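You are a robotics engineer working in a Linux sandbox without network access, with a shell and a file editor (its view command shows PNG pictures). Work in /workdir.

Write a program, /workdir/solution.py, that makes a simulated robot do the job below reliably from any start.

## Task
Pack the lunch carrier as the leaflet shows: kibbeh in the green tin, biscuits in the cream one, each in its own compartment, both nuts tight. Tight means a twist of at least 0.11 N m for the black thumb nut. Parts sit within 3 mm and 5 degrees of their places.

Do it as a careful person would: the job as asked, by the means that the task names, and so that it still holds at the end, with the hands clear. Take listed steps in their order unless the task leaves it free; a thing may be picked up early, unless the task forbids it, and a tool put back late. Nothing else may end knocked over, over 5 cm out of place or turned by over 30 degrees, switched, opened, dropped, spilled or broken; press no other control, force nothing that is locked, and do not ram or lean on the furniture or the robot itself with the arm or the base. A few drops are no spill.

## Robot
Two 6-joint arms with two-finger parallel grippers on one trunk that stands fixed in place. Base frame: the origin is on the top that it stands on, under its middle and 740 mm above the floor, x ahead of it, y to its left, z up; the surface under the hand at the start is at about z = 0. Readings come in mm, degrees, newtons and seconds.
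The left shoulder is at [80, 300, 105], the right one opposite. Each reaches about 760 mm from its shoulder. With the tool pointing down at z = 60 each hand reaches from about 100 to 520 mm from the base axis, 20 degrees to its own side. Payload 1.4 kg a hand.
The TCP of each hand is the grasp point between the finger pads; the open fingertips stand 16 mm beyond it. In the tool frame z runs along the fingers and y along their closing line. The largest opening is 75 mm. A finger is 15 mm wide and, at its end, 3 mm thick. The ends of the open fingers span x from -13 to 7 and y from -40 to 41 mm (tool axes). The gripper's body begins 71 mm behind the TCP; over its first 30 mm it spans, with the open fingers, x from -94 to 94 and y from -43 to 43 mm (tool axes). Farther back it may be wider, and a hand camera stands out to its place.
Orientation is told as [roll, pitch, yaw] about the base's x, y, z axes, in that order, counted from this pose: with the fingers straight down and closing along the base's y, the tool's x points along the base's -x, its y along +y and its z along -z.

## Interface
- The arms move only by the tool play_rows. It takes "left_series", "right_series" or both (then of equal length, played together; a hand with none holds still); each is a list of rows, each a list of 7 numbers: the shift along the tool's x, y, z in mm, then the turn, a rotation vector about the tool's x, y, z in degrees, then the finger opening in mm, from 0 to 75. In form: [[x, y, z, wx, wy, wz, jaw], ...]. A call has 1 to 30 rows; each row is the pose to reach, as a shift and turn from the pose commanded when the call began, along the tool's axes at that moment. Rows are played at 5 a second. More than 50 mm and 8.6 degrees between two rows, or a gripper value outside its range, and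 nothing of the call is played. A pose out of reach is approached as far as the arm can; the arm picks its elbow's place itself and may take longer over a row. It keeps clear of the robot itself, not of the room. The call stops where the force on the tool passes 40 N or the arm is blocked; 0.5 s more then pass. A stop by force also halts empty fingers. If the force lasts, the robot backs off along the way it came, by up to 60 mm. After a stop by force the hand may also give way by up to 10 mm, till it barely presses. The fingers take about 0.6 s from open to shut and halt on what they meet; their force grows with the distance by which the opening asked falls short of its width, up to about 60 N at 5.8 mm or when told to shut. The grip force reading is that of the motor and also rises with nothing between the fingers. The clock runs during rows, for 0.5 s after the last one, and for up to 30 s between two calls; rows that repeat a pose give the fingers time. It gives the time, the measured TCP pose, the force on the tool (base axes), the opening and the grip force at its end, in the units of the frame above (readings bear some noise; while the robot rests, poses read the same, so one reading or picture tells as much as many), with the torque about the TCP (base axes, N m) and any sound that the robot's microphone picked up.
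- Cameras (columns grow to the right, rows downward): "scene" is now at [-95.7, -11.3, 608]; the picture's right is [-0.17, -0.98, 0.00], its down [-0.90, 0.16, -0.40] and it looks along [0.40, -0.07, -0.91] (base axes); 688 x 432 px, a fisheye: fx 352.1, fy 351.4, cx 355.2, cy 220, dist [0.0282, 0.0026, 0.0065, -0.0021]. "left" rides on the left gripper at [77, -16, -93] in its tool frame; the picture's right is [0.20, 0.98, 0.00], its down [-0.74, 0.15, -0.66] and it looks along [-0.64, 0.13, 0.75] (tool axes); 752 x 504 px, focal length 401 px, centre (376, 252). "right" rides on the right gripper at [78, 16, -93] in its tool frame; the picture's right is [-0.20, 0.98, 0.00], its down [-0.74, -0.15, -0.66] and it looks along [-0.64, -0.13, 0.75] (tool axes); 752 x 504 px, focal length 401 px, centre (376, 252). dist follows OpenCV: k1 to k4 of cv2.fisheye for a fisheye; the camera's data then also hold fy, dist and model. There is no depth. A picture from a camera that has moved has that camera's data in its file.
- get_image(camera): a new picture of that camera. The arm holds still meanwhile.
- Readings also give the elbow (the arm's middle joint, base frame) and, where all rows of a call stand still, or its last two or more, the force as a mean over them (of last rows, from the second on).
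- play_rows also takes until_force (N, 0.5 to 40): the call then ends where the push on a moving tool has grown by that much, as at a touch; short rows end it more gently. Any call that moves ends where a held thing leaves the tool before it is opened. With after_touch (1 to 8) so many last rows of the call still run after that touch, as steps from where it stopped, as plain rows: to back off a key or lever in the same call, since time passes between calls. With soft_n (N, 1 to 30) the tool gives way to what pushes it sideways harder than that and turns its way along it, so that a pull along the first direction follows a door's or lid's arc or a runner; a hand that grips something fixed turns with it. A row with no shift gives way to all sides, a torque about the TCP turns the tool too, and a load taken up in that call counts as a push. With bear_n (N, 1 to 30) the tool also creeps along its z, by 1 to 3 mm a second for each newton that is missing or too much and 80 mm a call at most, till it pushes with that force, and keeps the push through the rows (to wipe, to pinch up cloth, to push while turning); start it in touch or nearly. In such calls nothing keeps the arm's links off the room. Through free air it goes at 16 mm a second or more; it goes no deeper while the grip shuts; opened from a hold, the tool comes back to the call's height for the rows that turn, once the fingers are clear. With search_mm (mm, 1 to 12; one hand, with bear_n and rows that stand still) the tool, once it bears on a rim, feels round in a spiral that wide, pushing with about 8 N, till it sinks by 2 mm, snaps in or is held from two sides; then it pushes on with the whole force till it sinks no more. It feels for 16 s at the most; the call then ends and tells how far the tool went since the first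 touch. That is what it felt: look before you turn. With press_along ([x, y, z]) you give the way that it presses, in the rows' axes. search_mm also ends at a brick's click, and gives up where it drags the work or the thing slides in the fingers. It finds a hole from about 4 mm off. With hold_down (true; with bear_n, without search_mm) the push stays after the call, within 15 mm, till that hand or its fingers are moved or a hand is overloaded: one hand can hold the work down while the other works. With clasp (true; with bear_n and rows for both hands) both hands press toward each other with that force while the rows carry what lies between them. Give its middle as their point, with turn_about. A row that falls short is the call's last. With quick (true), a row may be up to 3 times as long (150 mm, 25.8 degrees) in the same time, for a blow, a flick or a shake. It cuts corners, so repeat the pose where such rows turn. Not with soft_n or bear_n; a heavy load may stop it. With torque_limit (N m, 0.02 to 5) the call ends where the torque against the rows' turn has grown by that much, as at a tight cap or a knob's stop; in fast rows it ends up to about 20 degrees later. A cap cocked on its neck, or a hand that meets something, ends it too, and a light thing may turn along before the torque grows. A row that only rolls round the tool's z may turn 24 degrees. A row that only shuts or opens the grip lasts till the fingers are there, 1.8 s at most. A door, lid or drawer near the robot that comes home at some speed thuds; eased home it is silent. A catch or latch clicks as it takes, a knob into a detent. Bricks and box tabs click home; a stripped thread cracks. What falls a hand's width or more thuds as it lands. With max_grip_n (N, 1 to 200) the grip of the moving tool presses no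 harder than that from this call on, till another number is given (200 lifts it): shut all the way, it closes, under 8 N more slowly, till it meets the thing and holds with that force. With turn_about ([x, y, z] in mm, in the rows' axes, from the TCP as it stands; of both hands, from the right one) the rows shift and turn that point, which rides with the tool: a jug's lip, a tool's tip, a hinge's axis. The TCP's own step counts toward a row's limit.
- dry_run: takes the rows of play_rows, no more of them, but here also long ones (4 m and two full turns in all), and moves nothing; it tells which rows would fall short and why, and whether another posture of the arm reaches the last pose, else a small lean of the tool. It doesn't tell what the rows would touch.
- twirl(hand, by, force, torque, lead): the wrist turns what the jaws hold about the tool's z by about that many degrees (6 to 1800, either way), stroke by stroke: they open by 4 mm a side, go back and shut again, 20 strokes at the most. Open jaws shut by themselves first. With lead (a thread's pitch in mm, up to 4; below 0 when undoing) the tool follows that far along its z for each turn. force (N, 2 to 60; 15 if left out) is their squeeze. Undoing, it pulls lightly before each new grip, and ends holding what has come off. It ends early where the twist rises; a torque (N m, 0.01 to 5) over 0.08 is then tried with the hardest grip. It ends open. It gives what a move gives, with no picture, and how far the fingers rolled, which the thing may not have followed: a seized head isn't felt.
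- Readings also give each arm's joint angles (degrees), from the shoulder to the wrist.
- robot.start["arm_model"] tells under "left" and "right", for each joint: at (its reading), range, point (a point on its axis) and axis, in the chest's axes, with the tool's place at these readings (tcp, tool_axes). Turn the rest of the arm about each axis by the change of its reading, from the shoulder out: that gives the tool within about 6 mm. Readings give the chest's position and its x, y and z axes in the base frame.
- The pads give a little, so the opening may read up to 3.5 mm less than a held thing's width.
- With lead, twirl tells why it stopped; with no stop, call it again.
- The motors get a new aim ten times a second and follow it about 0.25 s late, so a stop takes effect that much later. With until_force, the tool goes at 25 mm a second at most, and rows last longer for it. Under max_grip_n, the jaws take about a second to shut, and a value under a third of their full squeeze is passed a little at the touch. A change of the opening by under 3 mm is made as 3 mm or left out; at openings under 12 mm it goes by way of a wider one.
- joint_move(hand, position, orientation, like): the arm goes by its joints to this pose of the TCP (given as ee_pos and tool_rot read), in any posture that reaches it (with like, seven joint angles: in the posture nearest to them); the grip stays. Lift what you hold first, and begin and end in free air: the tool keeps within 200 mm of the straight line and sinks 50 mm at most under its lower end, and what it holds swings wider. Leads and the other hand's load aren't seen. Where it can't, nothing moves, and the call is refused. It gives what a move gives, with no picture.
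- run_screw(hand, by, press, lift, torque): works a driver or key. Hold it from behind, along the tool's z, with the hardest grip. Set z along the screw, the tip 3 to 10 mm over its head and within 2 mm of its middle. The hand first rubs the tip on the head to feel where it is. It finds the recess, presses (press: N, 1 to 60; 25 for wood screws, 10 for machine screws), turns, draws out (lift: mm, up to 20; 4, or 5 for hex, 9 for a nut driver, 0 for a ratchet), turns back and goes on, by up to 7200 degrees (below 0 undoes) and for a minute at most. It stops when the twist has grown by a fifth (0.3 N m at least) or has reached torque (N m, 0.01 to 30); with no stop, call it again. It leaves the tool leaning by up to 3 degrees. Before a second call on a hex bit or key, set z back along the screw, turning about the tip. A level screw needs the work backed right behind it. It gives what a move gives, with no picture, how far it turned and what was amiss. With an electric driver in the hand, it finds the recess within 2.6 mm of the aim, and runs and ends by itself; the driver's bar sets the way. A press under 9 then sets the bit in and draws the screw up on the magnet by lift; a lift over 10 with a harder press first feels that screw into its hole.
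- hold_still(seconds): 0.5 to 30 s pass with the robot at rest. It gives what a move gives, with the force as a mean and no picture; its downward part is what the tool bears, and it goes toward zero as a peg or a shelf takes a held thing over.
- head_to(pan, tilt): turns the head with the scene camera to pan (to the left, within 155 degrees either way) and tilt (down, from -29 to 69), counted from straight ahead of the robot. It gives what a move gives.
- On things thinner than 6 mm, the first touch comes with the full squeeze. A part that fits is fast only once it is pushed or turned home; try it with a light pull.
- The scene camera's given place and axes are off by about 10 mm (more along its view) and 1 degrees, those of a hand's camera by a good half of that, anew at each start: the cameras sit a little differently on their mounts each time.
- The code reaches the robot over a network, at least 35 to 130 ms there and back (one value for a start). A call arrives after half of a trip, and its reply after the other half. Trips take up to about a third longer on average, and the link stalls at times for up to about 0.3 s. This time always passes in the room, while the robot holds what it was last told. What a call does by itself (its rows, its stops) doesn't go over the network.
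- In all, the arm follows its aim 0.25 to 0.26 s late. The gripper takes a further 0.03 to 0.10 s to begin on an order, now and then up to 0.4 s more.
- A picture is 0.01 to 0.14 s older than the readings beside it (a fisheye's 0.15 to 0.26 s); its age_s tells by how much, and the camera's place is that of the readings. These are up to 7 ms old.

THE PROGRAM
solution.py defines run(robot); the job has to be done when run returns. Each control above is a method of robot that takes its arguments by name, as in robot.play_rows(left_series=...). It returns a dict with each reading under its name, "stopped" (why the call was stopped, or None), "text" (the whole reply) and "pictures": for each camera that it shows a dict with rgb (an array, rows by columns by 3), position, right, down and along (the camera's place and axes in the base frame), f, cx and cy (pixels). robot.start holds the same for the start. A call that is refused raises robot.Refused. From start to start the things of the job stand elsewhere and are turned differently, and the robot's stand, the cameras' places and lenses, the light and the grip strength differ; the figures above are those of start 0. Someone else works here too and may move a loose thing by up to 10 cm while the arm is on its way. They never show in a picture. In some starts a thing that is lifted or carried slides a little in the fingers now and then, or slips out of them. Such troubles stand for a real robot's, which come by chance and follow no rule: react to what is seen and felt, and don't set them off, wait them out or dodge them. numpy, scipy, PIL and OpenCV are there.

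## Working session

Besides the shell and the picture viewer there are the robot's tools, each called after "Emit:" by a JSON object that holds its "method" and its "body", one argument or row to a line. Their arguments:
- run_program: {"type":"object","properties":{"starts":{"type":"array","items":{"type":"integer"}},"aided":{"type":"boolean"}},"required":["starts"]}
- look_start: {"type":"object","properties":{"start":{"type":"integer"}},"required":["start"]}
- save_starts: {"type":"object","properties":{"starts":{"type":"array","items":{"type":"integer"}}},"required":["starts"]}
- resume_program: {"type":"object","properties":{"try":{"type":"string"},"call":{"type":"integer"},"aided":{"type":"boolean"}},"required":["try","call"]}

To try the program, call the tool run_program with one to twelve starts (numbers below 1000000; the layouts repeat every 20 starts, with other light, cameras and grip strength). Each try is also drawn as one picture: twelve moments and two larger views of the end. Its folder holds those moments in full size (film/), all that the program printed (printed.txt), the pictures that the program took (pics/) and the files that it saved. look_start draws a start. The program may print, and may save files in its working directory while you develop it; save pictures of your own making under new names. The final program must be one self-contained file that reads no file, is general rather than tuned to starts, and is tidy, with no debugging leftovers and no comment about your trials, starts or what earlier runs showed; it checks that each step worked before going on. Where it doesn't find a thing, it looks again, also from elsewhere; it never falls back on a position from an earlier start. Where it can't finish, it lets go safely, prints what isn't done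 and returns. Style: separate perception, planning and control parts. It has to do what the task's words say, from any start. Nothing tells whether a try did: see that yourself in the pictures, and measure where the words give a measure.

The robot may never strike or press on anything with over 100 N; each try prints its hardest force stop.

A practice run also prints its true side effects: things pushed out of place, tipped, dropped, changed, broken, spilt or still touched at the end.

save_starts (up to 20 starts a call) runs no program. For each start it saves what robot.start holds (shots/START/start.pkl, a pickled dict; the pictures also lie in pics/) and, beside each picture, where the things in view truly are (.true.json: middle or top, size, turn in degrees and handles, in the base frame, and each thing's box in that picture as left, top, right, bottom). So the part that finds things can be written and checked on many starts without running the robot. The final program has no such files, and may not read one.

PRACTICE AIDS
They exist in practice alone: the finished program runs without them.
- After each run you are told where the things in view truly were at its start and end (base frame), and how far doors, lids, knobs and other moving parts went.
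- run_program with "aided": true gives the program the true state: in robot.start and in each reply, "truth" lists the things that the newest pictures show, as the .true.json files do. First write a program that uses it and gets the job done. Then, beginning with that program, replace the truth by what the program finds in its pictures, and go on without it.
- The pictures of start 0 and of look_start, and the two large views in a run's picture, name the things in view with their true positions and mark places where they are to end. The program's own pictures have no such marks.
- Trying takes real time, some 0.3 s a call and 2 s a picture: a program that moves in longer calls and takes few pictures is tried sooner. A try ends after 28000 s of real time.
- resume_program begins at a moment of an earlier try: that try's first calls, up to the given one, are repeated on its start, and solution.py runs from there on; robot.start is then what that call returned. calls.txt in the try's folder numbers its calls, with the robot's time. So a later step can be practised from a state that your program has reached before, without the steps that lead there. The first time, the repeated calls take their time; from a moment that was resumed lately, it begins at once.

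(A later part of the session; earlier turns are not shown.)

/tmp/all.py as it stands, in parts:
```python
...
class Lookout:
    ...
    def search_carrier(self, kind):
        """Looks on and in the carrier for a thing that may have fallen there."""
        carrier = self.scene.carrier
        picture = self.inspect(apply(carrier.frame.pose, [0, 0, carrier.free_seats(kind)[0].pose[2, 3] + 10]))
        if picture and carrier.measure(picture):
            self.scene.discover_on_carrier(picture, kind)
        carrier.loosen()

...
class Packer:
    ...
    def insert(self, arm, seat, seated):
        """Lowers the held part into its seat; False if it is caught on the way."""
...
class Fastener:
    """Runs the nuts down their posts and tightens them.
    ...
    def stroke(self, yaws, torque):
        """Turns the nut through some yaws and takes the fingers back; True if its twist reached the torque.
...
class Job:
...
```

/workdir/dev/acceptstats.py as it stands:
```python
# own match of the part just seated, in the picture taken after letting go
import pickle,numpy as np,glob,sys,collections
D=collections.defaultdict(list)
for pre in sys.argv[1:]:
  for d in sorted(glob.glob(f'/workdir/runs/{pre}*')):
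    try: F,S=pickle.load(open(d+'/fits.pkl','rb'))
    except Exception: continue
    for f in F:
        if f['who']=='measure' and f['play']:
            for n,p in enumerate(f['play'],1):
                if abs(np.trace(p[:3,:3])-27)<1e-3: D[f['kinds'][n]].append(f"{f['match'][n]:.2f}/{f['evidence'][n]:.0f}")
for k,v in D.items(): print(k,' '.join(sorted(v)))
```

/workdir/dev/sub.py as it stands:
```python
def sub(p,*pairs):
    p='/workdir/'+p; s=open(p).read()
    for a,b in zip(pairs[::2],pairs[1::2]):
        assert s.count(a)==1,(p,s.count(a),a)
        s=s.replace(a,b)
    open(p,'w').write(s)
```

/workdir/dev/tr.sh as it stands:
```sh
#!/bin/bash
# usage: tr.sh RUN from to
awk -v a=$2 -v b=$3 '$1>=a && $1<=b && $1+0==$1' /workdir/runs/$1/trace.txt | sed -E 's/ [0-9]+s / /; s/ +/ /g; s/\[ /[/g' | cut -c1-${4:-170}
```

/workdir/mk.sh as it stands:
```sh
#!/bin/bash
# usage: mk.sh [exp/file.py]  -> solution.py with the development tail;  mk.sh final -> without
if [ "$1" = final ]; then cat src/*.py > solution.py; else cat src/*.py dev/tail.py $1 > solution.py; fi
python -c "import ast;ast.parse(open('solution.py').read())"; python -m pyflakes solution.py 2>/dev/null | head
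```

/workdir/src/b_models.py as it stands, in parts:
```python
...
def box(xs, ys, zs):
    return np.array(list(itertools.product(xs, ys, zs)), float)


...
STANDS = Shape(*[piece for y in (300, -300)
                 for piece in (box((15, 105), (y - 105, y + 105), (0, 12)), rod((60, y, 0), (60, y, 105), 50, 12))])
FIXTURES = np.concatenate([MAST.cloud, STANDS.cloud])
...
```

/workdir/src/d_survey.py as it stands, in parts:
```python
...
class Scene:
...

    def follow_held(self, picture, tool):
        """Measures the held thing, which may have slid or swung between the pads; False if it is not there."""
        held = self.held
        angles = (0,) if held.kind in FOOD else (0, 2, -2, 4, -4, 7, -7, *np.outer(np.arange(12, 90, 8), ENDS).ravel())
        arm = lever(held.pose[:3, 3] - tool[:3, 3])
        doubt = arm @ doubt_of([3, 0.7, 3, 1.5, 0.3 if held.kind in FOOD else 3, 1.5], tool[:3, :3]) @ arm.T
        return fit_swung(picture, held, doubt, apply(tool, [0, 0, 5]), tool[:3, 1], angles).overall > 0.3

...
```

View /tmp/a.png

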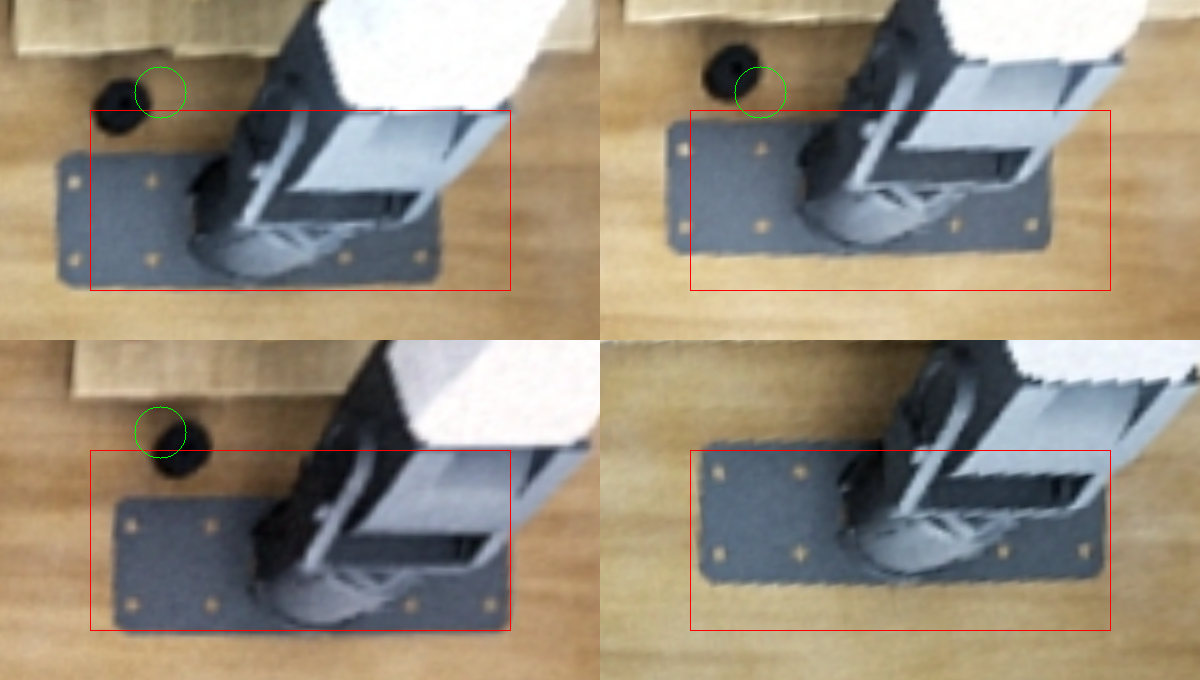

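```bash
cd /workdir && python - <<'E'
import sys; sys.path.insert(0,'dev')
from sub import sub
sub('src/b_models.py','box((15, 105), (y - 105, y + 105), (0, 12))','box((23, 97), (y - 102, y + 102), (0, 8))')
E
(python dev/plantest.py 16 3 7 | cut -c1-260) & (python dev/plantest.py 19 11 | cut -c1-260); wait; ./mk.sh
```

```text
19 39s gre:L12(2.3) kib:R12(3.6) kib:R12(3.8) kib:L24(4.0) kib:R->(179,21,t91) kib:L->(185,90,t22) kib:L12(3.3) cre:L12(3.0) bis:R12(4.1) bis:R12(4.4) bis:R24(4.9) bis:R0(5.7) lid:R12(2.1) han:R24(3.7) nut:R15(2.4) nut:R25(3.8) thr:R15x16(3.3) thr:L15x16(3.2)
11 34s gre:L24(3.2) kib:R12(3.5) kib:R12(3.5) kib:R12(3.8) kib:R24(4.5) cre:L24(3.2) bis:R12(4.0) bis:R12(3.9) bis:R0(4.4) bis:R->(365,-147,t0) bis:R24(4.8) lid:R12(1.9) han:R12(3.0) nut:R15(2.5) nut:R15(3.3) thr:R15x16(3.3) thr:R15x16(3.6)
16 39s gre:L0(3.0) kib:R12(3.0) kib:R12(3.7) kib:R12(3.9) kib:L24(4.4) cre:L12(2.9) bis:R12(3.2) bis:R0(4.4) bis:R0(4.5) bis:R->(290,69,t0) bis:L12(4.3) lid:R12(1.8) han:R12(3.2) nut:R15(3.1) nut:R30(6.3) thr:L15x16(3.4) thr:R15x16(3.3)
3 19s gre:L->(212,240,t0) gre:L0(3.6) kib:R12(3.2) kib:R12(3.5) kib:L12(3.8) kib:R11(4.2) cre:L12(2.0) bis:R12(3.6) bis:R12(3.8) bis:R24(5.4) bis:L24(6.2) lid:R12(2.0) han:R24(6.0) nut:R15(3.3) nut:R30(5.7) thr:L15x16(3.5) thr:L15x16(3.5)
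7 17s gre:R24(2.6) kib:R12(3.6) kib:R12(3.6) kib:R12(4.0) kib:R24(5.0) cre:R34(4.2) bis:R12(4.0) bis:R12(4.1) bis:R12(4.4) bis:R24(4.7) lid:R12(2.1) han:R12(3.4) nut:R15(2.3) nut:R30(6.1) thr:R15x16(3.6) thr:R15x16(3.5)
```

Emit:
{"method": "run_program", "body": {
  "starts": [1,3,4,9,10,11,12,15,16,17,18,19],
  "aided": true
}}

```text
start 1: the program ran to its end; ended at 1817 s after 1426 calls; force stops 0; side effects: none; picture: runs/035_start1/film.png
truly, at the start (base frame, mm): lunch carrier frame middle [197.0, 63.0, 56.0], turned 176.0 degrees; enamel tin middle [193.0, 356.0, 28.0], turned -95.0 degrees; enamel tin middle [357.0, 362.0, 28.0], turned -92.0 degrees; kibbeh ball middle [129.0, -98.0, 16.0], turned 155.0 degrees; maamoul biscuit middle [172.0, -164.0, 21.0], turned 148.0 degrees; kibbeh ball middle [257.0, -108.0, 21.0], turned -90.0 degrees; maamoul biscuit middle [257.0, -173.0, 21.0], turned -90.0 degrees; kibbeh ball middle [356.0, -85.0, 21.0], turned -123.0 degrees; maamoul biscuit middle [327.0, -173.0, 21.0], turned -90.0 degrees; kibbeh ball middle [411.0, 122.0, 13.0], turned 36.0 degrees; maamoul biscuit middle [402.0, -159.0, 21.0], turned 28.0 degrees; carrier lid middle [425.0, -303.0, 22.0], turned 122.0 degrees; carrying handle middle [265.0, -283.0, 35.0], turned -90.0 degrees; black thumb nut middle [225.0, -272.0, 18.0], turned 173.0 degrees; black thumb nut middle [19.0, -119.0, 10.0], turned -69.0 degrees; tin board middle [293.0, 309.0, 4.0], turned -90.0 degrees
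truly, at the end (base frame, mm): lunch carrier frame middle [197.0, 63.0, 56.0], turned 176.0 degrees; enamel tin middle [198.0, 63.0, 28.0], turned -4.0 degrees; enamel tin middle [198.0, 63.0, 68.0], turned 176.0 degrees; carrier lid middle [198.0, 62.0, 96.0], turned -164.0 degrees; carrying handle middle [199.0, 63.0, 122.0], turned -4.0 degrees; black thumb nut middle [225.0, -272.0, 18.0], turned 173.0 degrees; black thumb nut middle [92.0, -47.0, 10.0], turned -155.0 degrees; pastry board middle [295.0, -228.0, 4.0], turned -90.0 degrees; yellow t-shirt middle [260.0, 567.0, 36.0], its own corners (two of the hem, then the upper outer ends) [[191.0, 573.0, 1.0], [254.0, 562.0, 1.0], [317.0, 506.0, 12.0], [201.0, 623.0, 4.0]], the middle of its top edge [346.0, 564.0, 2.0], 17% lying open; tin board middle [293.0, 309.0, 4.0], turned -90.0 degrees; lunch carrier leaflet middle [573.0, 35.0, 133.0], turned -91.0 degrees
arrier
    places = [seat.pose[:2, 3] for seat in seats] + list(itertools.product((-35, 0, 35), repeat=2)) * kind.small
                                                    ~~~~~~~~~~~~~~~~~~~~~~~~~~~~~~~~~~~~~~~~~~~~~~~~^~~~~~~~~~~~
TypeError: can't multiply sequence by non-int of type 'numpy.bool'

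start 3: the program ran to its end; ended at 1979 s after 1711 calls; force stops 0; side effects: none; picture: runs/035_start3/film.png
truly, at the start (base frame, mm): lunch carrier frame middle [189.0, 31.0, 56.0], turned 179.0 degrees; enamel tin middle [211.0, 254.0, 28.0], turned -92.0 degrees; enamel tin middle [369.0, 163.0, 28.0], turned -89.0 degrees; kibbeh ball middle [159.0, -144.0, 21.0], turned -30.0 degrees; maamoul biscuit middle [170.0, -232.0, 21.0], turned -62.0 degrees; kibbeh ball middle [257.0, -158.0, 21.0], turned -90.0 degrees; maamoul biscuit middle [257.0, -223.0, 21.0], turned -90.0 degrees; kibbeh ball middle [341.0, -30.0, 13.0], turned 21.0 degrees; maamoul biscuit middle [359.0, -165.0, 21.0], turned 69.0 degrees; kibbeh ball middle [427.0, -117.0, 17.0], turned -48.0 degrees; maamoul biscuit middle [397.0, -223.0, 21.0], turned -90.0 degrees; carrier lid middle [454.0, -380.0, 21.0], turned 81.0 degrees; carrying handle middle [265.0, -333.0, 35.0], turned -90.0 degrees; black thumb nut middle [190.0, -293.0, 18.0], turned -90.0 degrees; pastry board middle [295.0, -278.0, 4.0], turned -90.0 degrees; tin board middle [287.0, 252.0, 4.0], turned -92.0 degrees
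truly, at the end (base frame, mm): lunch carrier frame middle [189.0, 31.0, 56.0], turned 179.0 degrees; enamel tin middle [189.0, 31.0, 28.0], turned 178.0 degrees; enamel tin middle [189.0, 30.0, 68.0], turned -91.0 degrees; maamoul biscuit middle [213.0, 53.0, 65.0], turned -123.0 degrees; maamoul biscuit middle [212.0, 9.0, 65.0], turned -15.0 degrees; maamoul biscuit middle [168.0, 54.0, 65.0], turned 112.0 degrees; maamoul biscuit middle [166.0, 8.0, 65.0], turned -47.0 degrees; carrier lid middle [189.0, 30.0, 97.0], turned 170.0 degrees; carrying handle middle [275.0, 207.0, 35.0], turned 0.0 degrees; black thumb nut middle [190.0, -293.0, 18.0], turned -90.0 degrees; black thumb nut middle [155.0, -346.0, 18.0], turned -13.0 degrees; yellow t-shirt middle [260.0, 517.0, 36.0], its own corners (two of the hem, then the upper outer ends) [[191.0, 523.0, 1.0], [254.0, 512.0, 1.0], [317.0, 456.0, 12.0], [201.0, 573.0, 4.0]], the middle of its top edge [346.0, 514.0, 2.0], 17% lying open; napkin middle [285.0, -538.0, 17.0], its own corners [[278.0, -506.0, 1.0], [365.0, -534.0, 1.0], [290.0, -463.0, 27.0], [166.0, -485.0, 2.0]], 25% lying open; pastry board middle [295.0, -278.0, 4.0], turned -90.0 degrees; tin board middle [287.0, 252.0, 4.0], turned -92.0 degrees
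Stopped, as the handle does not go in. Not done: 1 x handle not packed, 2 x nut not packed, nuts not tightened.

start 4: the program ran to its end; ended at 1375 s after 741 calls; force stops 0; side effects: maamoul broken; picture: runs/035_start4/film.png
truly, at the start (base frame, mm): lunch carrier frame middle [287.0, 153.0, 56.0], turned 116.0 degrees; enamel tin middle [224.0, 400.0, 28.0], turned -90.0 degrees; enamel tin middle [401.0, 459.0, 28.0], turned -180.0 degrees; kibbeh ball middle [152.0, 34.0, 17.0], turned -6.0 degrees; maamoul biscuit middle [154.0, -167.0, 21.0], turned 27.0 degrees; kibbeh ball middle [257.0, -8.0, 21.0], turned -90.0 degrees; maamoul biscuit middle [257.0, -73.0, 21.0], turned -90.0 degrees; kibbeh ball middle [327.0, -8.0, 21.0], turned -90.0 degrees; maamoul biscuit middle [348.0, -82.0, 21.0], turned 103.0 degrees; kibbeh ball middle [426.0, 87.0, 13.0], turned -80.0 degrees; maamoul biscuit middle [424.0, -76.0, 21.0], turned 123.0 degrees; carrier lid middle [457.0, -218.0, 21.0], turned 157.0 degrees; carrying handle middle [265.0, -183.0, 35.0], turned -90.0 degrees; black thumb nut middle [216.0, -168.0, 18.0], turned 94.0 degrees; black thumb nut middle [29.0, -90.0, 10.0], turned 35.0 degrees; napkin middle [285.0, -388.0, 17.0], its own corners [[278.0, -356.0, 1.0], [365.0, -384.0, 1.0], [290.0, -313.0, 27.0], [166.0, -335.0, 2.0]], 25% lying open
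truly, at the end (base frame, mm): lunch carrier frame middle [287.0, 153.0, 56.0], turned 116.0 degrees; enamel tin middle [287.0, 154.0, 28.0], turned -65.0 degrees; enamel tin middle [287.0, 154.0, 68.0], turned 115.0 degrees; maamoul biscuit middle [277.0, 123.0, 65.0], turned 97.0 degrees; maamoul biscuit middle [298.0, 186.0, 65.0], turned -125.0 degrees; maamoul biscuit middle [258.0, 164.0, 65.0], turned 114.0 degrees; maamoul biscuit middle [7550.0, -11650.0, -60727.0], turned 122.0 degrees; carrier lid middle [457.0, -218.0, 21.0], turned 157.0 degrees; carrying handle middle [265.0, -183.0, 35.0], turned -90.0 degrees; black thumb nut middle [216.0, -168.0, 18.0], turned 94.0 degrees; black thumb nut middle [29.0, -90.0, 10.0], turned 35.0 degrees; pastry board middle [295.0, -128.0, 4.0], turned -90.0 degrees; lunch carrier leaflet middle [565.0, 140.0, 133.0], turned -90.0 degrees; tin board middle [300.0, 400.0, 4.0], turned -90.0 degrees; yellow t-shirt middle [260.0, 667.0, 36.0], its own corners (two of the hem, then the upper outer ends) [[191.0, 673.0, 1.0], [254.0, 662.0, 1.0], [317.0, 606.0, 12.0], [201.0, 723.0, 4.0]], the middle of its top edge [346.0, 664.0, 2.0], 17% lying open
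arrier
    places = [seat.pose[:2, 3] for seat in seats] + list(itertools.product((-35, 0, 35), repeat=2)) * kind.small
                                                    ~~~~~~~~~~~~~~~~~~~~~~~~~~~~~~~~~~~~~~~~~~~~~~~~^~~~~~~~~~~~
TypeError: can't multiply sequence by non-int of type 'numpy.bool'

start 9: the program ran to its end; ended at 1613 s after 1195 calls; force stops 0; side effects: none; picture: runs/035_start9/film.png
truly, at the start (base frame, mm): lunch carrier frame middle [290.0, 190.0, 56.0], turned -90.0 degrees; enamel tin middle [263.0, 454.0, 28.0], turned -93.0 degrees; enamel tin middle [414.0, 445.0, 28.0], turned -93.0 degrees; kibbeh ball middle [168.0, 58.0, 16.0], turned -81.0 degrees; maamoul biscuit middle [207.0, 1.0, 21.0], turned -12.0 degrees; kibbeh ball middle [301.0, 59.0, 21.0], turned -56.0 degrees; maamoul biscuit middle [307.0, -23.0, 21.0], turned -90.0 degrees; kibbeh ball middle [407.0, 208.0, 13.0], turned 79.0 degrees; maamoul biscuit middle [377.0, -23.0, 21.0], turned -90.0 degrees; kibbeh ball middle [437.0, 129.0, 13.0], turned -45.0 degrees; maamoul biscuit middle [430.0, 266.0, 13.0], turned 158.0 degrees; carrier lid middle [484.0, -118.0, 22.0], turned 162.0 degrees; carrying handle middle [315.0, -133.0, 35.0], turned -90.0 degrees; black thumb nut middle [235.0, -81.0, 18.0], turned 127.0 degrees; black thumb nut middle [201.0, -171.0, 18.0], turned 167.0 degrees; napkin middle [335.0, -338.0, 17.0], its own corners [[328.0, -306.0, 1.0], [415.0, -334.0, 1.0], [340.0, -263.0, 27.0], [216.0, -285.0, 2.0]], 25% lying open
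truly, at the end (base frame, mm): lunch carrier frame middle [290.0, 190.0, 56.0], turned -90.0 degrees; enamel tin middle [291.0, 190.0, 28.0], turned -90.0 degrees; enamel tin middle [290.0, 189.0, 68.0], turned -90.0 degrees; carrier lid middle [291.0, 189.0, 96.0], turned 161.0 degrees; carrying handle middle [291.0, 188.0, 120.0], turned -90.0 degrees; black thumb nut middle [235.0, -83.0, 18.0], turned 127.0 degrees; black thumb nut middle [202.0, -173.0, 18.0], turned 167.0 degrees; tin board middle [338.0, 449.0, 4.0], turned -93.0 degrees; pastry board middle [345.0, -79.0, 4.0], turned -90.0 degrees; napkin middle [335.0, -338.0, 17.0], its own corners [[328.0, -306.0, 1.0], [415.0, -334.0, 1.0], [340.0, -263.0, 27.0], [216.0, -285.0, 2.0]], 25% lying open; lunch carrier leaflet middle [615.0, 190.0, 133.0], turned -90.0 degrees
arrier
    places = [seat.pose[:2, 3] for seat in seats] + list(itertools.product((-35, 0, 35), repeat=2)) * kind.small
                                                    ~~~~~~~~~~~~~~~~~~~~~~~~~~~~~~~~~~~~~~~~~~~~~~~~^~~~~~~~~~~~
TypeError: can't multiply sequence by non-int of type 'numpy.bool'

start 10: the program ran to its end; ended at 1388 s after 1113 calls; force stops 0; side effects: none; picture: runs/035_start10/film.png
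truly, at the start (base frame, mm): lunch carrier frame middle [365.0, 104.0, 56.0], turned -15.0 degrees; enamel tin middle [274.0, 350.0, 28.0], turned -90.0 degrees; enamel tin middle [426.0, 350.0, 28.0], turned -90.0 degrees; kibbeh ball middle [151.0, -13.0, 13.0], turned -92.0 degrees; maamoul biscuit middle [205.0, -143.0, 21.0], turned -55.0 degrees; kibbeh ball middle [307.0, -58.0, 21.0], turned -90.0 degrees; maamoul biscuit middle [307.0, -123.0, 21.0], turned -90.0 degrees; kibbeh ball middle [390.0, -39.0, 21.0], turned -36.0 degrees; maamoul biscuit middle [377.0, -123.0, 21.0], turned -90.0 degrees; kibbeh ball middle [447.0, -58.0, 21.0], turned -90.0 degrees; maamoul biscuit middle [437.0, -122.0, 21.0], turned 0.0 degrees; carrier lid middle [440.0, -226.0, 22.0], turned 1.0 degrees; carrying handle middle [315.0, -233.0, 35.0], turned -90.0 degrees; black thumb nut middle [211.0, -216.0, 18.0], turned -50.0 degrees; black thumb nut middle [153.0, -268.0, 10.0], turned 37.0 degrees; tin board middle [350.0, 350.0, 4.0], turned -90.0 degrees
truly, at the end (base frame, mm): lunch carrier frame middle [365.0, 104.0, 56.0], turned -15.0 degrees; enamel tin middle [365.0, 105.0, 28.0], turned 166.0 degrees; enamel tin middle [365.0, 104.0, 68.0], turned 166.0 degrees; carrier lid middle [365.0, 103.0, 96.0], turned 6.0 degrees; carrying handle middle [367.0, 104.0, 120.0], turned -14.0 degrees; black thumb nut middle [211.0, -216.0, 18.0], turned -50.0 degrees; black thumb nut middle [153.0, -268.0, 10.0], turned 37.0 degrees; tin board middle [350.0, 350.0, 4.0], turned -90.0 degrees; lunch carrier leaflet middle [615.0, 90.0, 133.0], turned -90.0 degrees; pastry board middle [345.0, -178.0, 4.0], turned -90.0 degrees; napkin middle [335.0, -438.0,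 17.0], its own corners [[328.0, -406.0, 1.0], [415.0, -434.0, 1.0], [340.0, -363.0, 27.0], [216.0, -385.0, 2.0]], 25% lying open
arrier
    places = [seat.pose[:2, 3] for seat in seats] + list(itertools.product((-35, 0, 35), repeat=2)) * kind.small
                                                    ~~~~~~~~~~~~~~~~~~~~~~~~~~~~~~~~~~~~~~~~~~~~~~~~^~~~~~~~~~~~
TypeError: can't multiply sequence by non-int of type 'numpy.bool'

start 11: the program ran to its end; ended at 1093 s after 789 calls; force stops 0; side effects: none; picture: runs/035_start11/film.png
truly, at the start (base frame, mm): lunch carrier frame middle [252.0, -91.0, 56.0], turned -93.0 degrees; enamel tin middle [224.0, 150.0, 28.0], turned -90.0 degrees; enamel tin middle [376.0, 150.0, 28.0], turned -90.0 degrees; kibbeh ball middle [110.0, -11.0, 13.0], turned 115.0 degrees; maamoul biscuit middle [169.0, -283.0, 21.0], turned 174.0 degrees; kibbeh ball middle [257.0, -258.0, 21.0], turned -90.0 degrees; maamoul biscuit middle [257.0, -323.0, 21.0], turned -90.0 degrees; kibbeh ball middle [327.0, -245.0, 21.0], turned -21.0 degrees; maamoul biscuit middle [327.0, -323.0, 21.0], turned -90.0 degrees; kibbeh ball middle [412.0, -80.0, 13.0], turned -161.0 degrees; maamoul biscuit middle [401.0, -159.0, 13.0], turned 46.0 degrees; carrier lid middle [434.0, -479.0, 22.0], turned -179.0 degrees; carrying handle middle [265.0, -433.0, 35.0], turned -90.0 degrees; black thumb nut middle [-22.0, -430.0, 10.0], turned -96.0 degrees; pastry board middle [295.0, -378.0, 4.0], turned -90.0 degrees; yellow t-shirt middle [260.0, 417.0, 36.0], its own corners (two of the hem, then the upper outer ends) [[191.0, 423.0, 1.0], [254.0, 412.0, 1.0], [317.0, 356.0, 12.0], [201.0, 473.0, 4.0]], the middle of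 its top edge [346.0, 414.0, 2.0], 17% lying open
truly, at the end (base frame, mm): lunch carrier frame middle [252.0, -91.0, 56.0], turned -93.0 degrees; enamel tin middle [253.0, -91.0, 28.0], turned -93.0 degrees; enamel tin middle [252.0, -92.0, 68.0], turned -93.0 degrees; carrier lid middle [252.0, -92.0, 98.0], turned -122.0 degrees; carrying handle middle [253.0, -90.0, 121.0], turned 87.0 degrees; black thumb nut middle [460.0, -70.0, 10.0], turned 117.0 degrees; tin board middle [300.0, 150.0, 4.0], turned -90.0 degrees; pastry board middle [295.0, -378.0, 4.0], turned -90.0 degrees; lunch carrier leaflet middle [569.0, -117.0, 133.0], turned -91.0 degrees; napkin middle [285.0, -638.0, 17.0], its own corners [[278.0, -606.0, 1.0], [365.0, -634.0, 1.0], [290.0, -563.0, 27.0], [166.0, -585.0, 2.0]], 25% lying open
arrier
    places = [seat.pose[:2, 3] for seat in seats] + list(itertools.product((-35, 0, 35), repeat=2)) * kind.small
                                                    ~~~~~~~~~~~~~~~~~~~~~~~~~~~~~~~~~~~~~~~~~~~~~~~~^~~~~~~~~~~~
TypeError: can't multiply sequence by non-int of type 'numpy.bool'

start 12: the program ran to its end; ended at 2200 s after 1512 calls; force stops 1, the hardest at 44 N; side effects: none; picture: runs/035_start12/film.png
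truly, at the start (base frame, mm): lunch carrier frame middle [307.0, 101.0, 56.0], turned -40.0 degrees; enamel tin middle [274.0, 350.0, 28.0], turned -90.0 degrees; enamel tin middle [434.0, 309.0, 28.0], turned -91.0 degrees; kibbeh ball middle [103.0, -13.0, 13.0], turned -60.0 degrees; maamoul biscuit middle [208.0, -117.0, 21.0], turned 164.0 degrees; kibbeh ball middle [307.0, -58.0, 21.0], turned -90.0 degrees; maamoul biscuit middle [307.0, -123.0, 21.0], turned -90.0 degrees; kibbeh ball middle [377.0, -58.0, 21.0], turned -90.0 degrees; maamoul biscuit middle [377.0, -123.0, 21.0], turned -90.0 degrees; kibbeh ball middle [480.0, -14.0, 16.0], turned -150.0 degrees; maamoul biscuit middle [457.0, -127.0, 21.0], turned -180.0 degrees; carrier lid middle [425.0, -243.0, 22.0], turned -90.0 degrees; carrying handle middle [315.0, -233.0, 35.0], turned -90.0 degrees; black thumb nut middle [228.0, -221.0, 18.0], turned 128.0 degrees; black thumb nut middle [55.0, -100.0, 10.0], turned -15.0 degrees; tin board middle [350.0, 350.0, 4.0], turned -90.0 degrees
truly, at the end (base frame, mm): lunch carrier frame middle [318.0, 109.0, 56.0], turned -31.0 degrees; enamel tin middle [317.0, 109.0, 28.0], turned 149.0 degrees; enamel tin middle [318.0, 110.0, 68.0], turned -31.0 degrees; carrier lid middle [318.0, 110.0, 96.0], turned -89.0 degrees; carrying handle middle [318.0, 110.0, 119.0], turned -32.0 degrees; black thumb nut middle [384.0, 69.0, 107.0], turned -166.0 degrees; black thumb nut middle [251.0, 150.0, 107.0], turned 48.0 degrees; napkin middle [335.0, -438.0, 17.0], its own corners [[328.0, -406.0, 1.0], [415.0, -434.0, 1.0], [340.0, -363.0, 27.0], [216.0, -385.0, 2.0]], 25% lying open; tin board middle [350.0, 350.0, 4.0], turned -90.0 degrees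; yellow t-shirt middle [310.0, 617.0, 36.0], its own corners (two of the hem, then the upper outer ends) [[241.0, 623.0, 1.0], [304.0, 612.0, 1.0], [367.0, 556.0, 12.0], [251.0, 673.0, 4.0]], the middle of its top edge [396.0, 614.0, 2.0], 17% lying open
The lunch carrier is packed and both nuts are tight.

start 15: the program ran to its end; ended at 1717 s after 566 calls; force stops 0; side effects: none; picture: runs/035_start15/film.png
truly, at the start (base frame, mm): lunch carrier frame middle [256.0, 93.0, 56.0], turned -92.0 degrees; enamel tin middle [274.0, 350.0, 28.0], turned -90.0 degrees; enamel tin middle [469.0, 418.0, 28.0], turned -151.0 degrees; kibbeh ball middle [156.0, -32.0, 17.0], turned -100.0 degrees; maamoul biscuit middle [218.0, -105.0, 21.0], turned 52.0 degrees; kibbeh ball middle [249.0, -46.0, 21.0], turned 16.0 degrees; maamoul biscuit middle [306.0, -119.0, 21.0], turned -89.0 degrees; kibbeh ball middle [375.0, -53.0, 21.0], turned -89.0 degrees; maamoul biscuit middle [402.0, 56.0, 13.0], turned -139.0 degrees; kibbeh ball middle [431.0, 157.0, 13.0], turned -138.0 degrees; maamoul biscuit middle [467.0, 67.0, 13.0], turned 40.0 degrees; carrier lid middle [437.0, -180.0, 22.0], turned -98.0 degrees; carrying handle middle [316.0, -229.0, 35.0], turned -89.0 degrees; black thumb nut middle [208.0, -200.0, 18.0], turned -56.0 degrees; black thumb nut middle [129.0, -130.0, 10.0], turned -125.0 degrees; tin board middle [350.0, 350.0, 4.0], turned -90.0 degrees
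truly, at the end (base frame, mm): lunch carrier frame middle [255.0, 93.0, 56.0], turned -91.0 degrees; enamel tin middle [255.0, 93.0, 28.0], turned -91.0 degrees; enamel tin middle [469.0, 418.0, 28.0], turned -151.0 degrees; kibbeh ball middle [151.0, 112.0, 17.0], turned -86.0 degrees; maamoul biscuit middle [218.0, -105.0, 21.0], turned 52.0 degrees; kibbeh ball middle [279.0, 116.0, 25.0], turned -105.0 degrees; maamoul biscuit middle [306.0, -119.0, 21.0], turned -89.0 degrees; kibbeh ball middle [231.0, 71.0, 25.0], turned -105.0 degrees; maamoul biscuit middle [402.0, 56.0, 13.0], turned -139.0 degrees; kibbeh ball middle [234.0, 117.0, 25.0], turned -151.0 degrees; maamoul biscuit middle [467.0, 67.0, 13.0], turned 40.0 degrees; carrier lid middle [437.0, -180.0, 22.0], turned -98.0 degrees; carrying handle middle [316.0, -229.0, 35.0], turned -89.0 degrees; black thumb nut middle [208.0, -200.0, 18.0], turned -56.0 degrees; black thumb nut middle [129.0, -130.0, 10.0], turned -125.0 degrees; pastry board middle [345.0, -173.0, 4.0], turned -89.0 degrees
arrier
    places = [seat.pose[:2, 3] for seat in seats] + list(itertools.product((-35, 0, 35), repeat=2)) * kind.small
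                                                    ~~~~~~~~~~~~~~~~~~~~~~~~~~~~~~~~~~~~~~~~~~~~~~~~^~~~~~~~~~~~
TypeError: can't multiply sequence by non-int of type 'numpy.bool'

start 16: the program ran to its end; ended at 1457 s after 1110 calls; force stops 0; side effects: none; picture: runs/035_start16/film.png
truly, at the start (base frame, mm): lunch carrier frame middle [211.0, -46.0, 56.0], turned 101.0 degrees; enamel tin middle [224.0, 200.0, 28.0], turned -90.0 degrees; enamel tin middle [375.0, 184.0, 28.0], turned -95.0 degrees; kibbeh ball middle [187.0, -208.0, 21.0], turned -90.0 degrees; maamoul biscuit middle [187.0, -273.0, 21.0], turned -90.0 degrees; kibbeh ball middle [257.0, -208.0, 21.0], turned -90.0 degrees; maamoul biscuit middle [257.0, -273.0, 21.0], turned -90.0 degrees; kibbeh ball middle [360.0, -216.0, 21.0], turned 58.0 degrees; maamoul biscuit middle [327.0, -273.0, 21.0], turned -90.0 degrees; kibbeh ball middle [398.0, -68.0, 13.0], turned -86.0 degrees; maamoul biscuit middle [397.0, -273.0, 21.0], turned -90.0 degrees; carrier lid middle [365.0, -425.0, 22.0], turned 6.0 degrees; carrying handle middle [265.0, -383.0, 35.0], turned -90.0 degrees; black thumb nut middle [199.0, -319.0, 18.0], turned -2.0 degrees; black thumb nut middle [114.0, -230.0, 10.0], turned -96.0 degrees; pastry board middle [295.0, -328.0, 4.0], turned -90.0 degrees
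truly, at the end (base frame, mm): lunch carrier frame middle [211.0, -46.0, 56.0], turned 102.0 degrees; enamel tin middle [212.0, -45.0, 28.0], turned 102.0 degrees; enamel tin middle [212.0, -45.0, 68.0], turned -78.0 degrees; maamoul biscuit middle [228.0, -20.0, 65.0], turned -2.0 degrees; maamoul biscuit middle [185.0, -29.0, 65.0], turned 147.0 degrees; maamoul biscuit middle [194.0, -74.0, 65.0], turned -32.0 degrees; maamoul biscuit middle [236.0, -62.0, 65.0], turned 132.0 degrees; carrier lid middle [211.0, -46.0, 96.0], turned 48.0 degrees; carrying handle middle [211.0, -46.0, 120.0], turned 101.0 degrees; black thumb nut middle [195.0, 30.0, 113.0], turned 129.0 degrees; black thumb nut middle [114.0, -230.0, 10.0], turned -96.0 degrees; yellow t-shirt middle [260.0, 467.0, 36.0], its own corners (two of the hem, then the upper outer ends) [[191.0, 473.0, 1.0], [254.0, 462.0, 1.0], [317.0, 406.0, 12.0], [201.0, 523.0, 4.0]], the middle of its top edge [346.0, 464.0, 2.0], 17% lying open; pastry board middle [295.0, -328.0, 4.0], turned -90.0 degrees; napkin middle [285.0, -588.0, 17.0], its own corners [[278.0, -556.0, 1.0], [365.0, -584.0, 1.0], [290.0, -513.0, 27.0], [166.0, -535.0, 2.0]], 25% lying open; tin board middle [300.0, 200.0, 4.0], turned -90.0 degrees
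Stopped, as neither arm can get hold of the nut. Not done: 1 x nut not packed, nuts not tightened.

start 17: the program ran to its end; ended at 1571 s after 535 calls; force stops 0; side effects: none; picture: runs/035_start17/film.png
truly, at the start (base frame, mm): lunch carrier frame middle [178.0, 157.0, 56.0], turned 88.0 degrees; enamel tin middle [218.0, 402.0, 28.0], turned -88.0 degrees; enamel tin middle [377.0, 345.0, 28.0], turned -97.0 degrees; kibbeh ball middle [119.0, 5.0, 16.0], turned -90.0 degrees; maamoul biscuit middle [170.0, -53.0, 21.0], turned -170.0 degrees; kibbeh ball middle [257.0, -8.0, 21.0], turned -90.0 degrees; maamoul biscuit middle [257.0, -73.0, 21.0], turned -90.0 degrees; kibbeh ball middle [338.0, 174.0, 13.0], turned -128.0 degrees; maamoul biscuit middle [329.0, 9.0, 21.0], turned -145.0 degrees; kibbeh ball middle [432.0, 91.0, 13.0], turned 180.0 degrees; maamoul biscuit middle [397.0, -73.0, 21.0], turned -90.0 degrees; carrier lid middle [397.0, -186.0, 22.0], turned 35.0 degrees; carrying handle middle [265.0, -183.0, 35.0], turned -90.0 degrees; black thumb nut middle [154.0, -123.0, 18.0], turned 146.0 degrees; black thumb nut middle [42.0, -75.0, 10.0], turned -118.0 degrees; napkin middle [285.0, -388.0, 17.0], its own corners [[278.0, -356.0, 1.0], [365.0, -384.0, 1.0], [290.0, -313.0, 27.0], [166.0, -335.0, 2.0]], 25% lying open
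truly, at the end (base frame, mm): lunch carrier frame middle [178.0, 157.0, 56.0], turned 89.0 degrees; enamel tin middle [178.0, 157.0, 28.0], turned -91.0 degrees; enamel tin middle [377.0, 345.0, 28.0], turned -97.0 degrees; kibbeh ball middle [92.0, 69.0, 16.0], turned -147.0 degrees; maamoul biscuit middle [170.0, -53.0, 21.0], turned -170.0 degrees; kibbeh ball middle [202.0, 180.0, 25.0], turned 130.0 degrees; maamoul biscuit middle [257.0, -73.0, 21.0], turned -90.0 degrees; kibbeh ball middle [154.0, 134.0, 25.0], turned -128.0 degrees; maamoul biscuit middle [329.0, 9.0, 21.0], turned -145.0 degrees; kibbeh ball middle [199.0, 134.0, 25.0], turned 149.0 degrees; maamoul biscuit middle [397.0, -73.0, 21.0], turned -90.0 degrees; carrier lid middle [397.0, -186.0, 22.0], turned 35.0 degrees; carrying handle middle [265.0, -183.0, 35.0], turned -90.0 degrees; black thumb nut middle [154.0, -123.0, 18.0], turned 146.0 degrees; black thumb nut middle [42.0, -75.0, 10.0], turned -118.0 degrees; pastry board middle [295.0, -128.0, 4.0], turned -90.0 degrees
arrier
    places = [seat.pose[:2, 3] for seat in seats] + list(itertools.product((-35, 0, 35), repeat=2)) * kind.small
                                                    ~~~~~~~~~~~~~~~~~~~~~~~~~~~~~~~~~~~~~~~~~~~~~~~~^~~~~~~~~~~~
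TypeError: can't multiply sequence by non-int of type 'numpy.bool'

start 18: the program ran to its end; ended at 2087 s after 1585 calls; force stops 0; side effects: none; picture: runs/035_start18/film.png
truly, at the start (base frame, mm): lunch carrier frame middle [347.0, 126.0, 56.0], turned 164.0 degrees; enamel tin middle [274.0, 350.0, 28.0], turned -90.0 degrees; enamel tin middle [513.0, 400.0, 27.0], turned 3.0 degrees; kibbeh ball middle [153.0, -33.0, 13.0], turned 145.0 degrees; maamoul biscuit middle [237.0, -123.0, 21.0], turned -90.0 degrees; kibbeh ball middle [307.0, -58.0, 21.0], turned -90.0 degrees; maamoul biscuit middle [307.0, -123.0, 21.0], turned -90.0 degrees; kibbeh ball middle [377.0, -58.0, 21.0], turned -90.0 degrees; maamoul biscuit middle [377.0, -123.0, 21.0], turned -90.0 degrees; kibbeh ball middle [443.0, -32.0, 21.0], turned 87.0 degrees; maamoul biscuit middle [465.0, -118.0, 21.0], turned 41.0 degrees; carrier lid middle [497.0, -251.0, 22.0], turned -77.0 degrees; carrying handle middle [315.0, -233.0, 35.0], turned -90.0 degrees; black thumb nut middle [264.0, -212.0, 18.0], turned 176.0 degrees; black thumb nut middle [197.0, -241.0, 18.0], turned 42.0 degrees; tin board middle [350.0, 350.0, 4.0], turned -90.0 degrees
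truly, at the end (base frame, mm): lunch carrier frame middle [345.0, 130.0, 56.0], turned 162.0 degrees; enamel tin middle [345.0, 130.0, 28.0], turned 163.0 degrees; enamel tin middle [346.0, 129.0, 68.0], turned -17.0 degrees; carrier lid middle [346.0, 129.0, 96.0], turned -21.0 degrees; carrying handle middle [345.0, 129.0, 119.0], turned -18.0 degrees; black thumb nut middle [271.0, 154.0, 107.0], turned -140.0 degrees; black thumb nut middle [420.0, 106.0, 107.0], turned 50.0 degrees; napkin middle [335.0, -438.0, 17.0], its own corners [[328.0, -406.0, 1.0], [415.0, -434.0, 1.0], [340.0, -363.0, 27.0], [216.0, -385.0, 2.0]], 25% lying open; tin board middle [350.0, 350.0, 4.0], turned -90.0 degrees; yellow t-shirt middle [310.0, 617.0, 36.0], its own corners (two of the hem, then the upper outer ends) [[241.0, 623.0, 1.0], [304.0, 612.0, 1.0], [367.0, 556.0, 12.0], [251.0, 673.0, 4.0]], the middle of its top edge [396.0, 614.0, 2.0], 17% lying open
The lunch carrier is packed and both nuts are tight.

start 19: the program ran to its end; ended at 2440 s after 1534 calls; force stops 0; side effects: none; picture: runs/035_start19/film.png
truly, at the start (base frame, mm): lunch carrier frame middle [291.0, 12.0, 56.0], turned -90.0 degrees; enamel tin middle [244.0, 311.0, 28.0], turned 135.0 degrees; enamel tin middle [479.0, 302.0, 28.0], turned 164.0 degrees; kibbeh ball middle [202.0, -100.0, 16.0], turned 1.0 degrees; maamoul biscuit middle [237.0, -223.0, 21.0], turned -90.0 degrees; kibbeh ball middle [308.0, -134.0, 21.0], turned 41.0 degrees; maamoul biscuit middle [307.0, -223.0, 21.0], turned -90.0 degrees; kibbeh ball middle [377.0, -158.0, 21.0], turned -90.0 degrees; maamoul biscuit middle [377.0, -223.0, 21.0], turned -90.0 degrees; kibbeh ball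 middle [455.0, -10.0, 13.0], turned -155.0 degrees; maamoul biscuit middle [455.0, -69.0, 13.0], turned -71.0 degrees; carrier lid middle [431.0, -371.0, 22.0], turned 173.0 degrees; carrying handle middle [315.0, -333.0, 35.0], turned -90.0 degrees; black thumb nut middle [209.0, -285.0, 18.0], turned -145.0 degrees; pastry board middle [345.0, -278.0, 4.0], turned -90.0 degrees; tin board middle [343.0, 252.0, 4.0], turned -92.0 degrees
truly, at the end (base frame, mm): lunch carrier frame middle [286.0, -8.0, 56.0], turned -101.0 degrees; enamel tin middle [286.0, -8.0, 28.0], turned 79.0 degrees; enamel tin middle [285.0, -8.0, 68.0], turned 79.0 degrees; carrier lid middle [285.0, -9.0, 96.0], turned 164.0 degrees; carrying handle middle [285.0, -8.0, 119.0], turned 79.0 degrees; black thumb nut middle [271.0, -85.0, 107.0], turned -122.0 degrees; black thumb nut middle [300.0, 69.0, 107.0], turned -133.0 degrees; yellow t-shirt middle [310.0, 517.0, 36.0], its own corners (two of the hem, then the upper outer ends) [[241.0, 523.0, 1.0], [304.0, 512.0, 1.0], [367.0, 456.0, 12.0], [251.0, 573.0, 4.0]], the middle of its top edge [396.0, 514.0, 2.0], 17% lying open; napkin middle [335.0, -538.0, 17.0], its own corners [[328.0, -506.0, 1.0], [415.0, -534.0, 1.0], [340.0, -463.0, 27.0], [216.0, -485.0, 2.0]], 25% lying open; pastry board middle [345.0, -278.0, 4.0], turned -90.0 degrees; tin board middle [343.0, 252.0, 4.0], turned -92.0 degrees
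The lunch carrier is packed and both nuts are tight.
```

```bash
cd /workdir
for n in 1 3 4 9 10 11 12 15 16 17 18 19; do echo "== $n $(tail -1 runs/035_start$n/trace.txt)"; grep -E "TROUBLE|!!|search|set_down" runs/035_start$n/trace.txt | sed -E "s/ [0-9]+s / /; s/TROUBLE [a-z_]+ //; s/Trouble\('//; s/'\)//; s/the //g; s/; commanded pose.*//" | grep -v "torque grew" | cut -c1-110 | tr '\n' ';'; echo; done
```

```text
== 1 1426 1817s END real 4703s cpu 572s
81 set_down ;304 set_down ;934 nut does not go in;1022 nut does not go in;1115 nut does not go in;1202 nut does not go in;1293 nut does not go in;1396 nut does not go in;1416 !! {'heard': 'thud'};1419 nut does not sit as it should;1423 search_carrier nut;1426 ERROR search_carrier TypeError("can't multiply sequence by non-int of type 'numpy.bool'");    self.search_carrier(lost.kind);  File "solution.py", line 1912, in search_carrier;
== 3 1711 1979s END real 4718s cpu 483s
63 green tin has moved;68 green tin is not where it was;332 set_down ;370 set_down ;408 set_down ;424 neither arm can get hold of kibbeh;571 !! {'stopped': 'stopped in row 3 (right hand): held thing left tool;571 Halt('stopped in row 3 (right hand): held thing left tool;983 handle does not go in;1080 handle does not go in;1179 handle does not go in;1280 handle does not go in;1376 handle does not go in;1484 handle does not go in;1583 handle does not go in;1690 handle does not go in;1694 set_down ;
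== 4 741 1375s END real 3732s cpu 688s
553 !! {'heard': 'crash'};562 fingers missed biscuit;568 biscuit is not where it was;634 search biscuit;737 search_carrier biscuit;741 ERROR search_carrier TypeError("can't multiply sequence by non-int of type 'numpy.bool'");    self.lookout.search(kind);  File "solution.py", line 1923, in search;    self.search_carrier(kind);  File "solution.py", line 1912, in search_carrier;
== 9 1195 1613s END real 3895s cpu 490s
157 set_down ;355 set_down ;640 set_down ;641 !! {'stopped': 'stopped in row 5 (left hand): held thing left tool;641 Halt('stopped in row 5 (left hand): held thing left tool;672 set_down ;718 set_down ;1047 handle does not go in;1130 handle does not go in;1189 handle does not sit as it should;1192 search_carrier handle;1195 ERROR search_carrier TypeError("can't multiply sequence by non-int of type 'numpy.bool'");    self.search_carrier(lost.kind);  File "solution.py", line 1912, in search_carrier;
== 10 1113 1388s END real 3800s cpu 454s
786 handle does not go in;878 handle has slid in fingers;881 set_down ;1025 handle does not go in;1107 handle does not sit as it should;1110 search_carrier handle;1113 ERROR search_carrier TypeError("can't multiply sequence by non-int of type 'numpy.bool'");    self.search_carrier(lost.kind);  File "solution.py", line 1912, in search_carrier;
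== 11 789 1093s END real 3251s cpu 474s
586 search biscuit;779 !! {'heard': 'thud'};782 nut does not sit as it should;786 search_carrier nut;789 ERROR search_carrier TypeError("can't multiply sequence by non-int of type 'numpy.bool'");    self.search_carrier(lost.kind);  File "solution.py", line 1912, in search_carrier;
== 12 1512 2200s END real 5745s cpu 615s
211 kibbeh is not where it was;325 neither arm can get hold of kibbeh;330 neither arm can get hold of kibbeh;335 neither arm can get hold of kibbeh;359 set_down ;1294 Astray('carrier is not where it was;1308 fingers do not get round nut;1324 fingers do not get round nut;1340 fingers do not get round nut;1356 !! {'stopped': 'stopped in row 1 (left hand): force on tool passed its limit at 44 N (readings are from a;1356 Halt('stopped in row 1 (left hand): force on tool passed its limit at 44 N (readings are from after stop);
== 15 566 1717s END real 4504s cpu 1095s
158 set_down ;340 kibbeh has moved;355 kibbeh has moved;365 kibbeh has moved;391 set_down ;458 kibbeh is not where it was;462 search kibbeh;562 search_carrier kibbeh;566 ERROR search_carrier TypeError("can't multiply sequence by non-int of type 'numpy.bool'");    self.lookout.search(kind);  File "solution.py", line 1923, in search;    self.search_carrier(kind);  File "solution.py", line 1912, in search_carrier;
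== 16 1110 1447s END real 3731s cpu 453s
196 kibbeh has moved;201 kibbeh is not where it was;523 biscuit has slid in fingers;526 set_down ;695 set_down ;897 handle has slid in fingers;1063 nut does not go in;1100 neither arm can get hold of nut;1103 neither arm can get hold of nut;1104 neither arm can get hold of nut;1105 neither arm can get hold of nut;1106 neither arm can get hold of nut;1107 neither arm can get hold of nut;1108 neither arm can get hold of nut;1109 neither arm can get hold of nut;
== 17 535 1571s END real 4062s cpu 862s
307 set_down ;325 kibbeh is not where it was;329 search kibbeh;414 kibbeh has moved;422 kibbeh is not where it was;426 search kibbeh;531 search_carrier kibbeh;535 ERROR search_carrier TypeError("can't multiply sequence by non-int of type 'numpy.bool'");    self.lookout.search(kind);  File "solution.py", line 1923, in search;    self.search_carrier(kind);  File "solution.py", line 1912, in search_carrier;
== 18 1585 2087s END real 5213s cpu 423s
850 nut does not go in;935 nut does not go in;1026 nut does not go in;
== 19 1534 2440s END real 5864s cpu 756s
332 set_down ;374 set_down ;412 set_down ;452 set_down ;591 biscuit is not where it was;995 nut is not where it was;997 search nut;1001 neither arm can get hold of nut;1004 search nut;1008 neither arm can get hold of nut;1011 search nut;1027 nut is not where it was;1372 Halt('row 1 steps farther than a row can; nothing moved;
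```

```bash
cd /workdir && cat > dev/tq.sh <<'E'
#!/bin/bash
# like tr.sh, but only the best of consecutive fits by the same caller on the same picture
/workdir/dev/tr.sh $1 $2 $3 300 | python -c "
import sys,re
W=int('${4:-150}'); prev=None
def out(p):
    if p: print(p[2][:W])
for l in sys.stdin:
    l=l.rstrip(); m=re.match(r'(\d+) fit\d+ (\w+) m([\d.]+) (\w+)',l)
    if m and m[2] in ('follow_held',):
        key=(m[1],m[2],m[4])
        if prev and prev[0]==key: prev=max(prev,(key,float(m[3]),l),key=lambda x:x[1])
        else: out(prev); prev=(key,float(m[3]),l)
    elif m and m[2]=='identify' and '${5:-}'=='': pass
    else: out(prev); prev=None; print(l[:W])
out(prev)"
E
chmod +x dev/tq.sh; dev/tq.sh 035_start10 690 790 | sed 's/follow_held/held/'
```

```text
694 descend left -0.6 err[-0.4 -0. -0.6 0.1 0. 0.1]
695 grip jaw0 gap14.6 f59.0
698 fit432 held m0.69 handle err[3.1 1.3 9.2] y0.0 t0.9/0
698 seat [0. 0. 92.] heading0
701 fit440 held m0.81 handle err[2.7 2.4 1.4] y0.1 t0.8/1
701 fit441 measure m0.89 frame err[4.9 0.2 0.4] y1.3 t0.5/0 lid err[5.3 1.5 0.4] t0.6/0
704 descend left 0.3 err[-0.1 0.6 0.3 0. 0.1 0.1]
706 fit443 held m0.76 handle err[2.7 2.5 0.4] y0.6 t0.5/1
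706 fit450 measure m0.91 frame err[4.5 0.2 0.3] y1.3 t0.4/0 lid err[4.6 1.3 0.3] t0.4/0
713 descend left 7.2 err[1.8 -0.2 7.2 -0.1 -0.5 0.2]
716 fit451 held m0.76 handle err[2.7 1.9 1.6] y-0.2 t1.5/1
716 fit459 measure m0.87 frame err[4.4 -0. 0.6] y1.4 t0.4/0 lid err[4.6 1.1 0.6] t0.4/0
720 descend left 0.1 err[0.2 0.8 0.1 -0.3 -0.2 0. ]
722 fit461 held m0.75 handle err[2. 2. 1.6] y0.4 t0.6/0
722 fit468 measure m0.89 frame err[4. -0.3 0.5] y1.3 t0.4/0 lid err[4.1 0.9 0.6] t0.5/0
729 descend left 7.4 err[1.7 -0.1 7.4 -0.2 -0.4 0.1]
732 fit469 held m0.75 handle err[2.9 1.4 1. ] y0.4 t0.8/1
732 fit477 measure m0.89 frame err[4.3 0. 0.5] y1.4 t0.5/0 lid err[4.7 1.1 0.5] t0.5/0
734 descend left -0.3 err[-1. -0.4 -0.3 -0. 0.1 -0.2]
736 fit478 held m0.76 handle err[1.8 1. 1. ] y0.3 t0.8/1
736 fit479 measure m0.87 frame err[4. -0.5 0.7] y1.3 t0.4/0 lid err[4.2 0.6 0.8] t0.4/0
742 descend left 7.1 err[0.8 0.1 7.1 -0.3 -0.4 -0.1]
745 fit482 held m0.76 handle err[1.9 1.5 1.1] y-0.3 t1.4/1
745 fit488 measure m0.89 frame err[3.9 -0.8 0.6] y1.3 t0.4/0 lid err[4.1 0.3 0.6] t0.4/0
747 descend left 0.2 err[-0.6 -0.5 0.2 -0. 0.4 -0. ]
749 fit489 held m0.77 handle err[1.8 -0.1 1.5] y0.3 t0.8/1
749 fit490 measure m0.88 frame err[3.6 -1.4 0.5] y1.2 t0.4/0 lid err[3.7 -0.3 0.5] t0.4/0
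758 descend left 3.9 err[1.3 -0.5 3.9 -0.4 -0.5 0.2]
761 fit494 held m0.76 handle err[2.6 1.7 1.4] y-0.2 t4.5/5
761 fit499 measure m0.91 frame err[3.9 -0.4 0.7] y1.3 t0.5/0 lid err[4.3 0.9 0.7] t0.5/0
763 descend left 0.4 err[-0.7 -0.2 0.4 0.5 0.5 0.1]
765 fit500 held m0.75 handle err[2.4 2. 0.9] y0.3 t1.2/1
765 fit508 measure m0.86 frame err[4.2 -0.2 0.6] y1.3 t0.5/0 lid err[4.7 1. 0.5] t0.5/0
772 descend left 7.4 err[0.6 -0.7 7.4 -0.1 -0.4 -0.2]
775 fit509 held m0.75 handle err[1.4 0.7 0.7] y-0.5 t1.6/2
775 fit517 measure m0.85 frame err[3.7 -1. 0.5] y1.2 t0.4/0 lid err[3.8 0.1 0.6] t0.4/0
777 descend left 0.1 err[-0. -0.6 0.1 -0.1 0.2 0.2]
779 fit518 held m0.79 handle err[1.3 0.7 1.3] y0.3 t0.6/1
779 fit519 measure m0.87 frame err[3.5 -1.5 0.7] y1.1 t0.4/0 lid err[3.6 -0.4 0.7] t0.5/0
785 descend left 7.2 err[1.4 -1.6 7.2 -0.3 -0.6 -0. ]
786 TROUBLE seat Trouble('the handle does not go in')
786 recover Trouble('the handle does not go in')
788 fit520 held m0.77 handle err[2.7 1.7 1.4] y0.4 t1.8/2
788 advance handle
788 seat [0. 0. 92.] heading3
```

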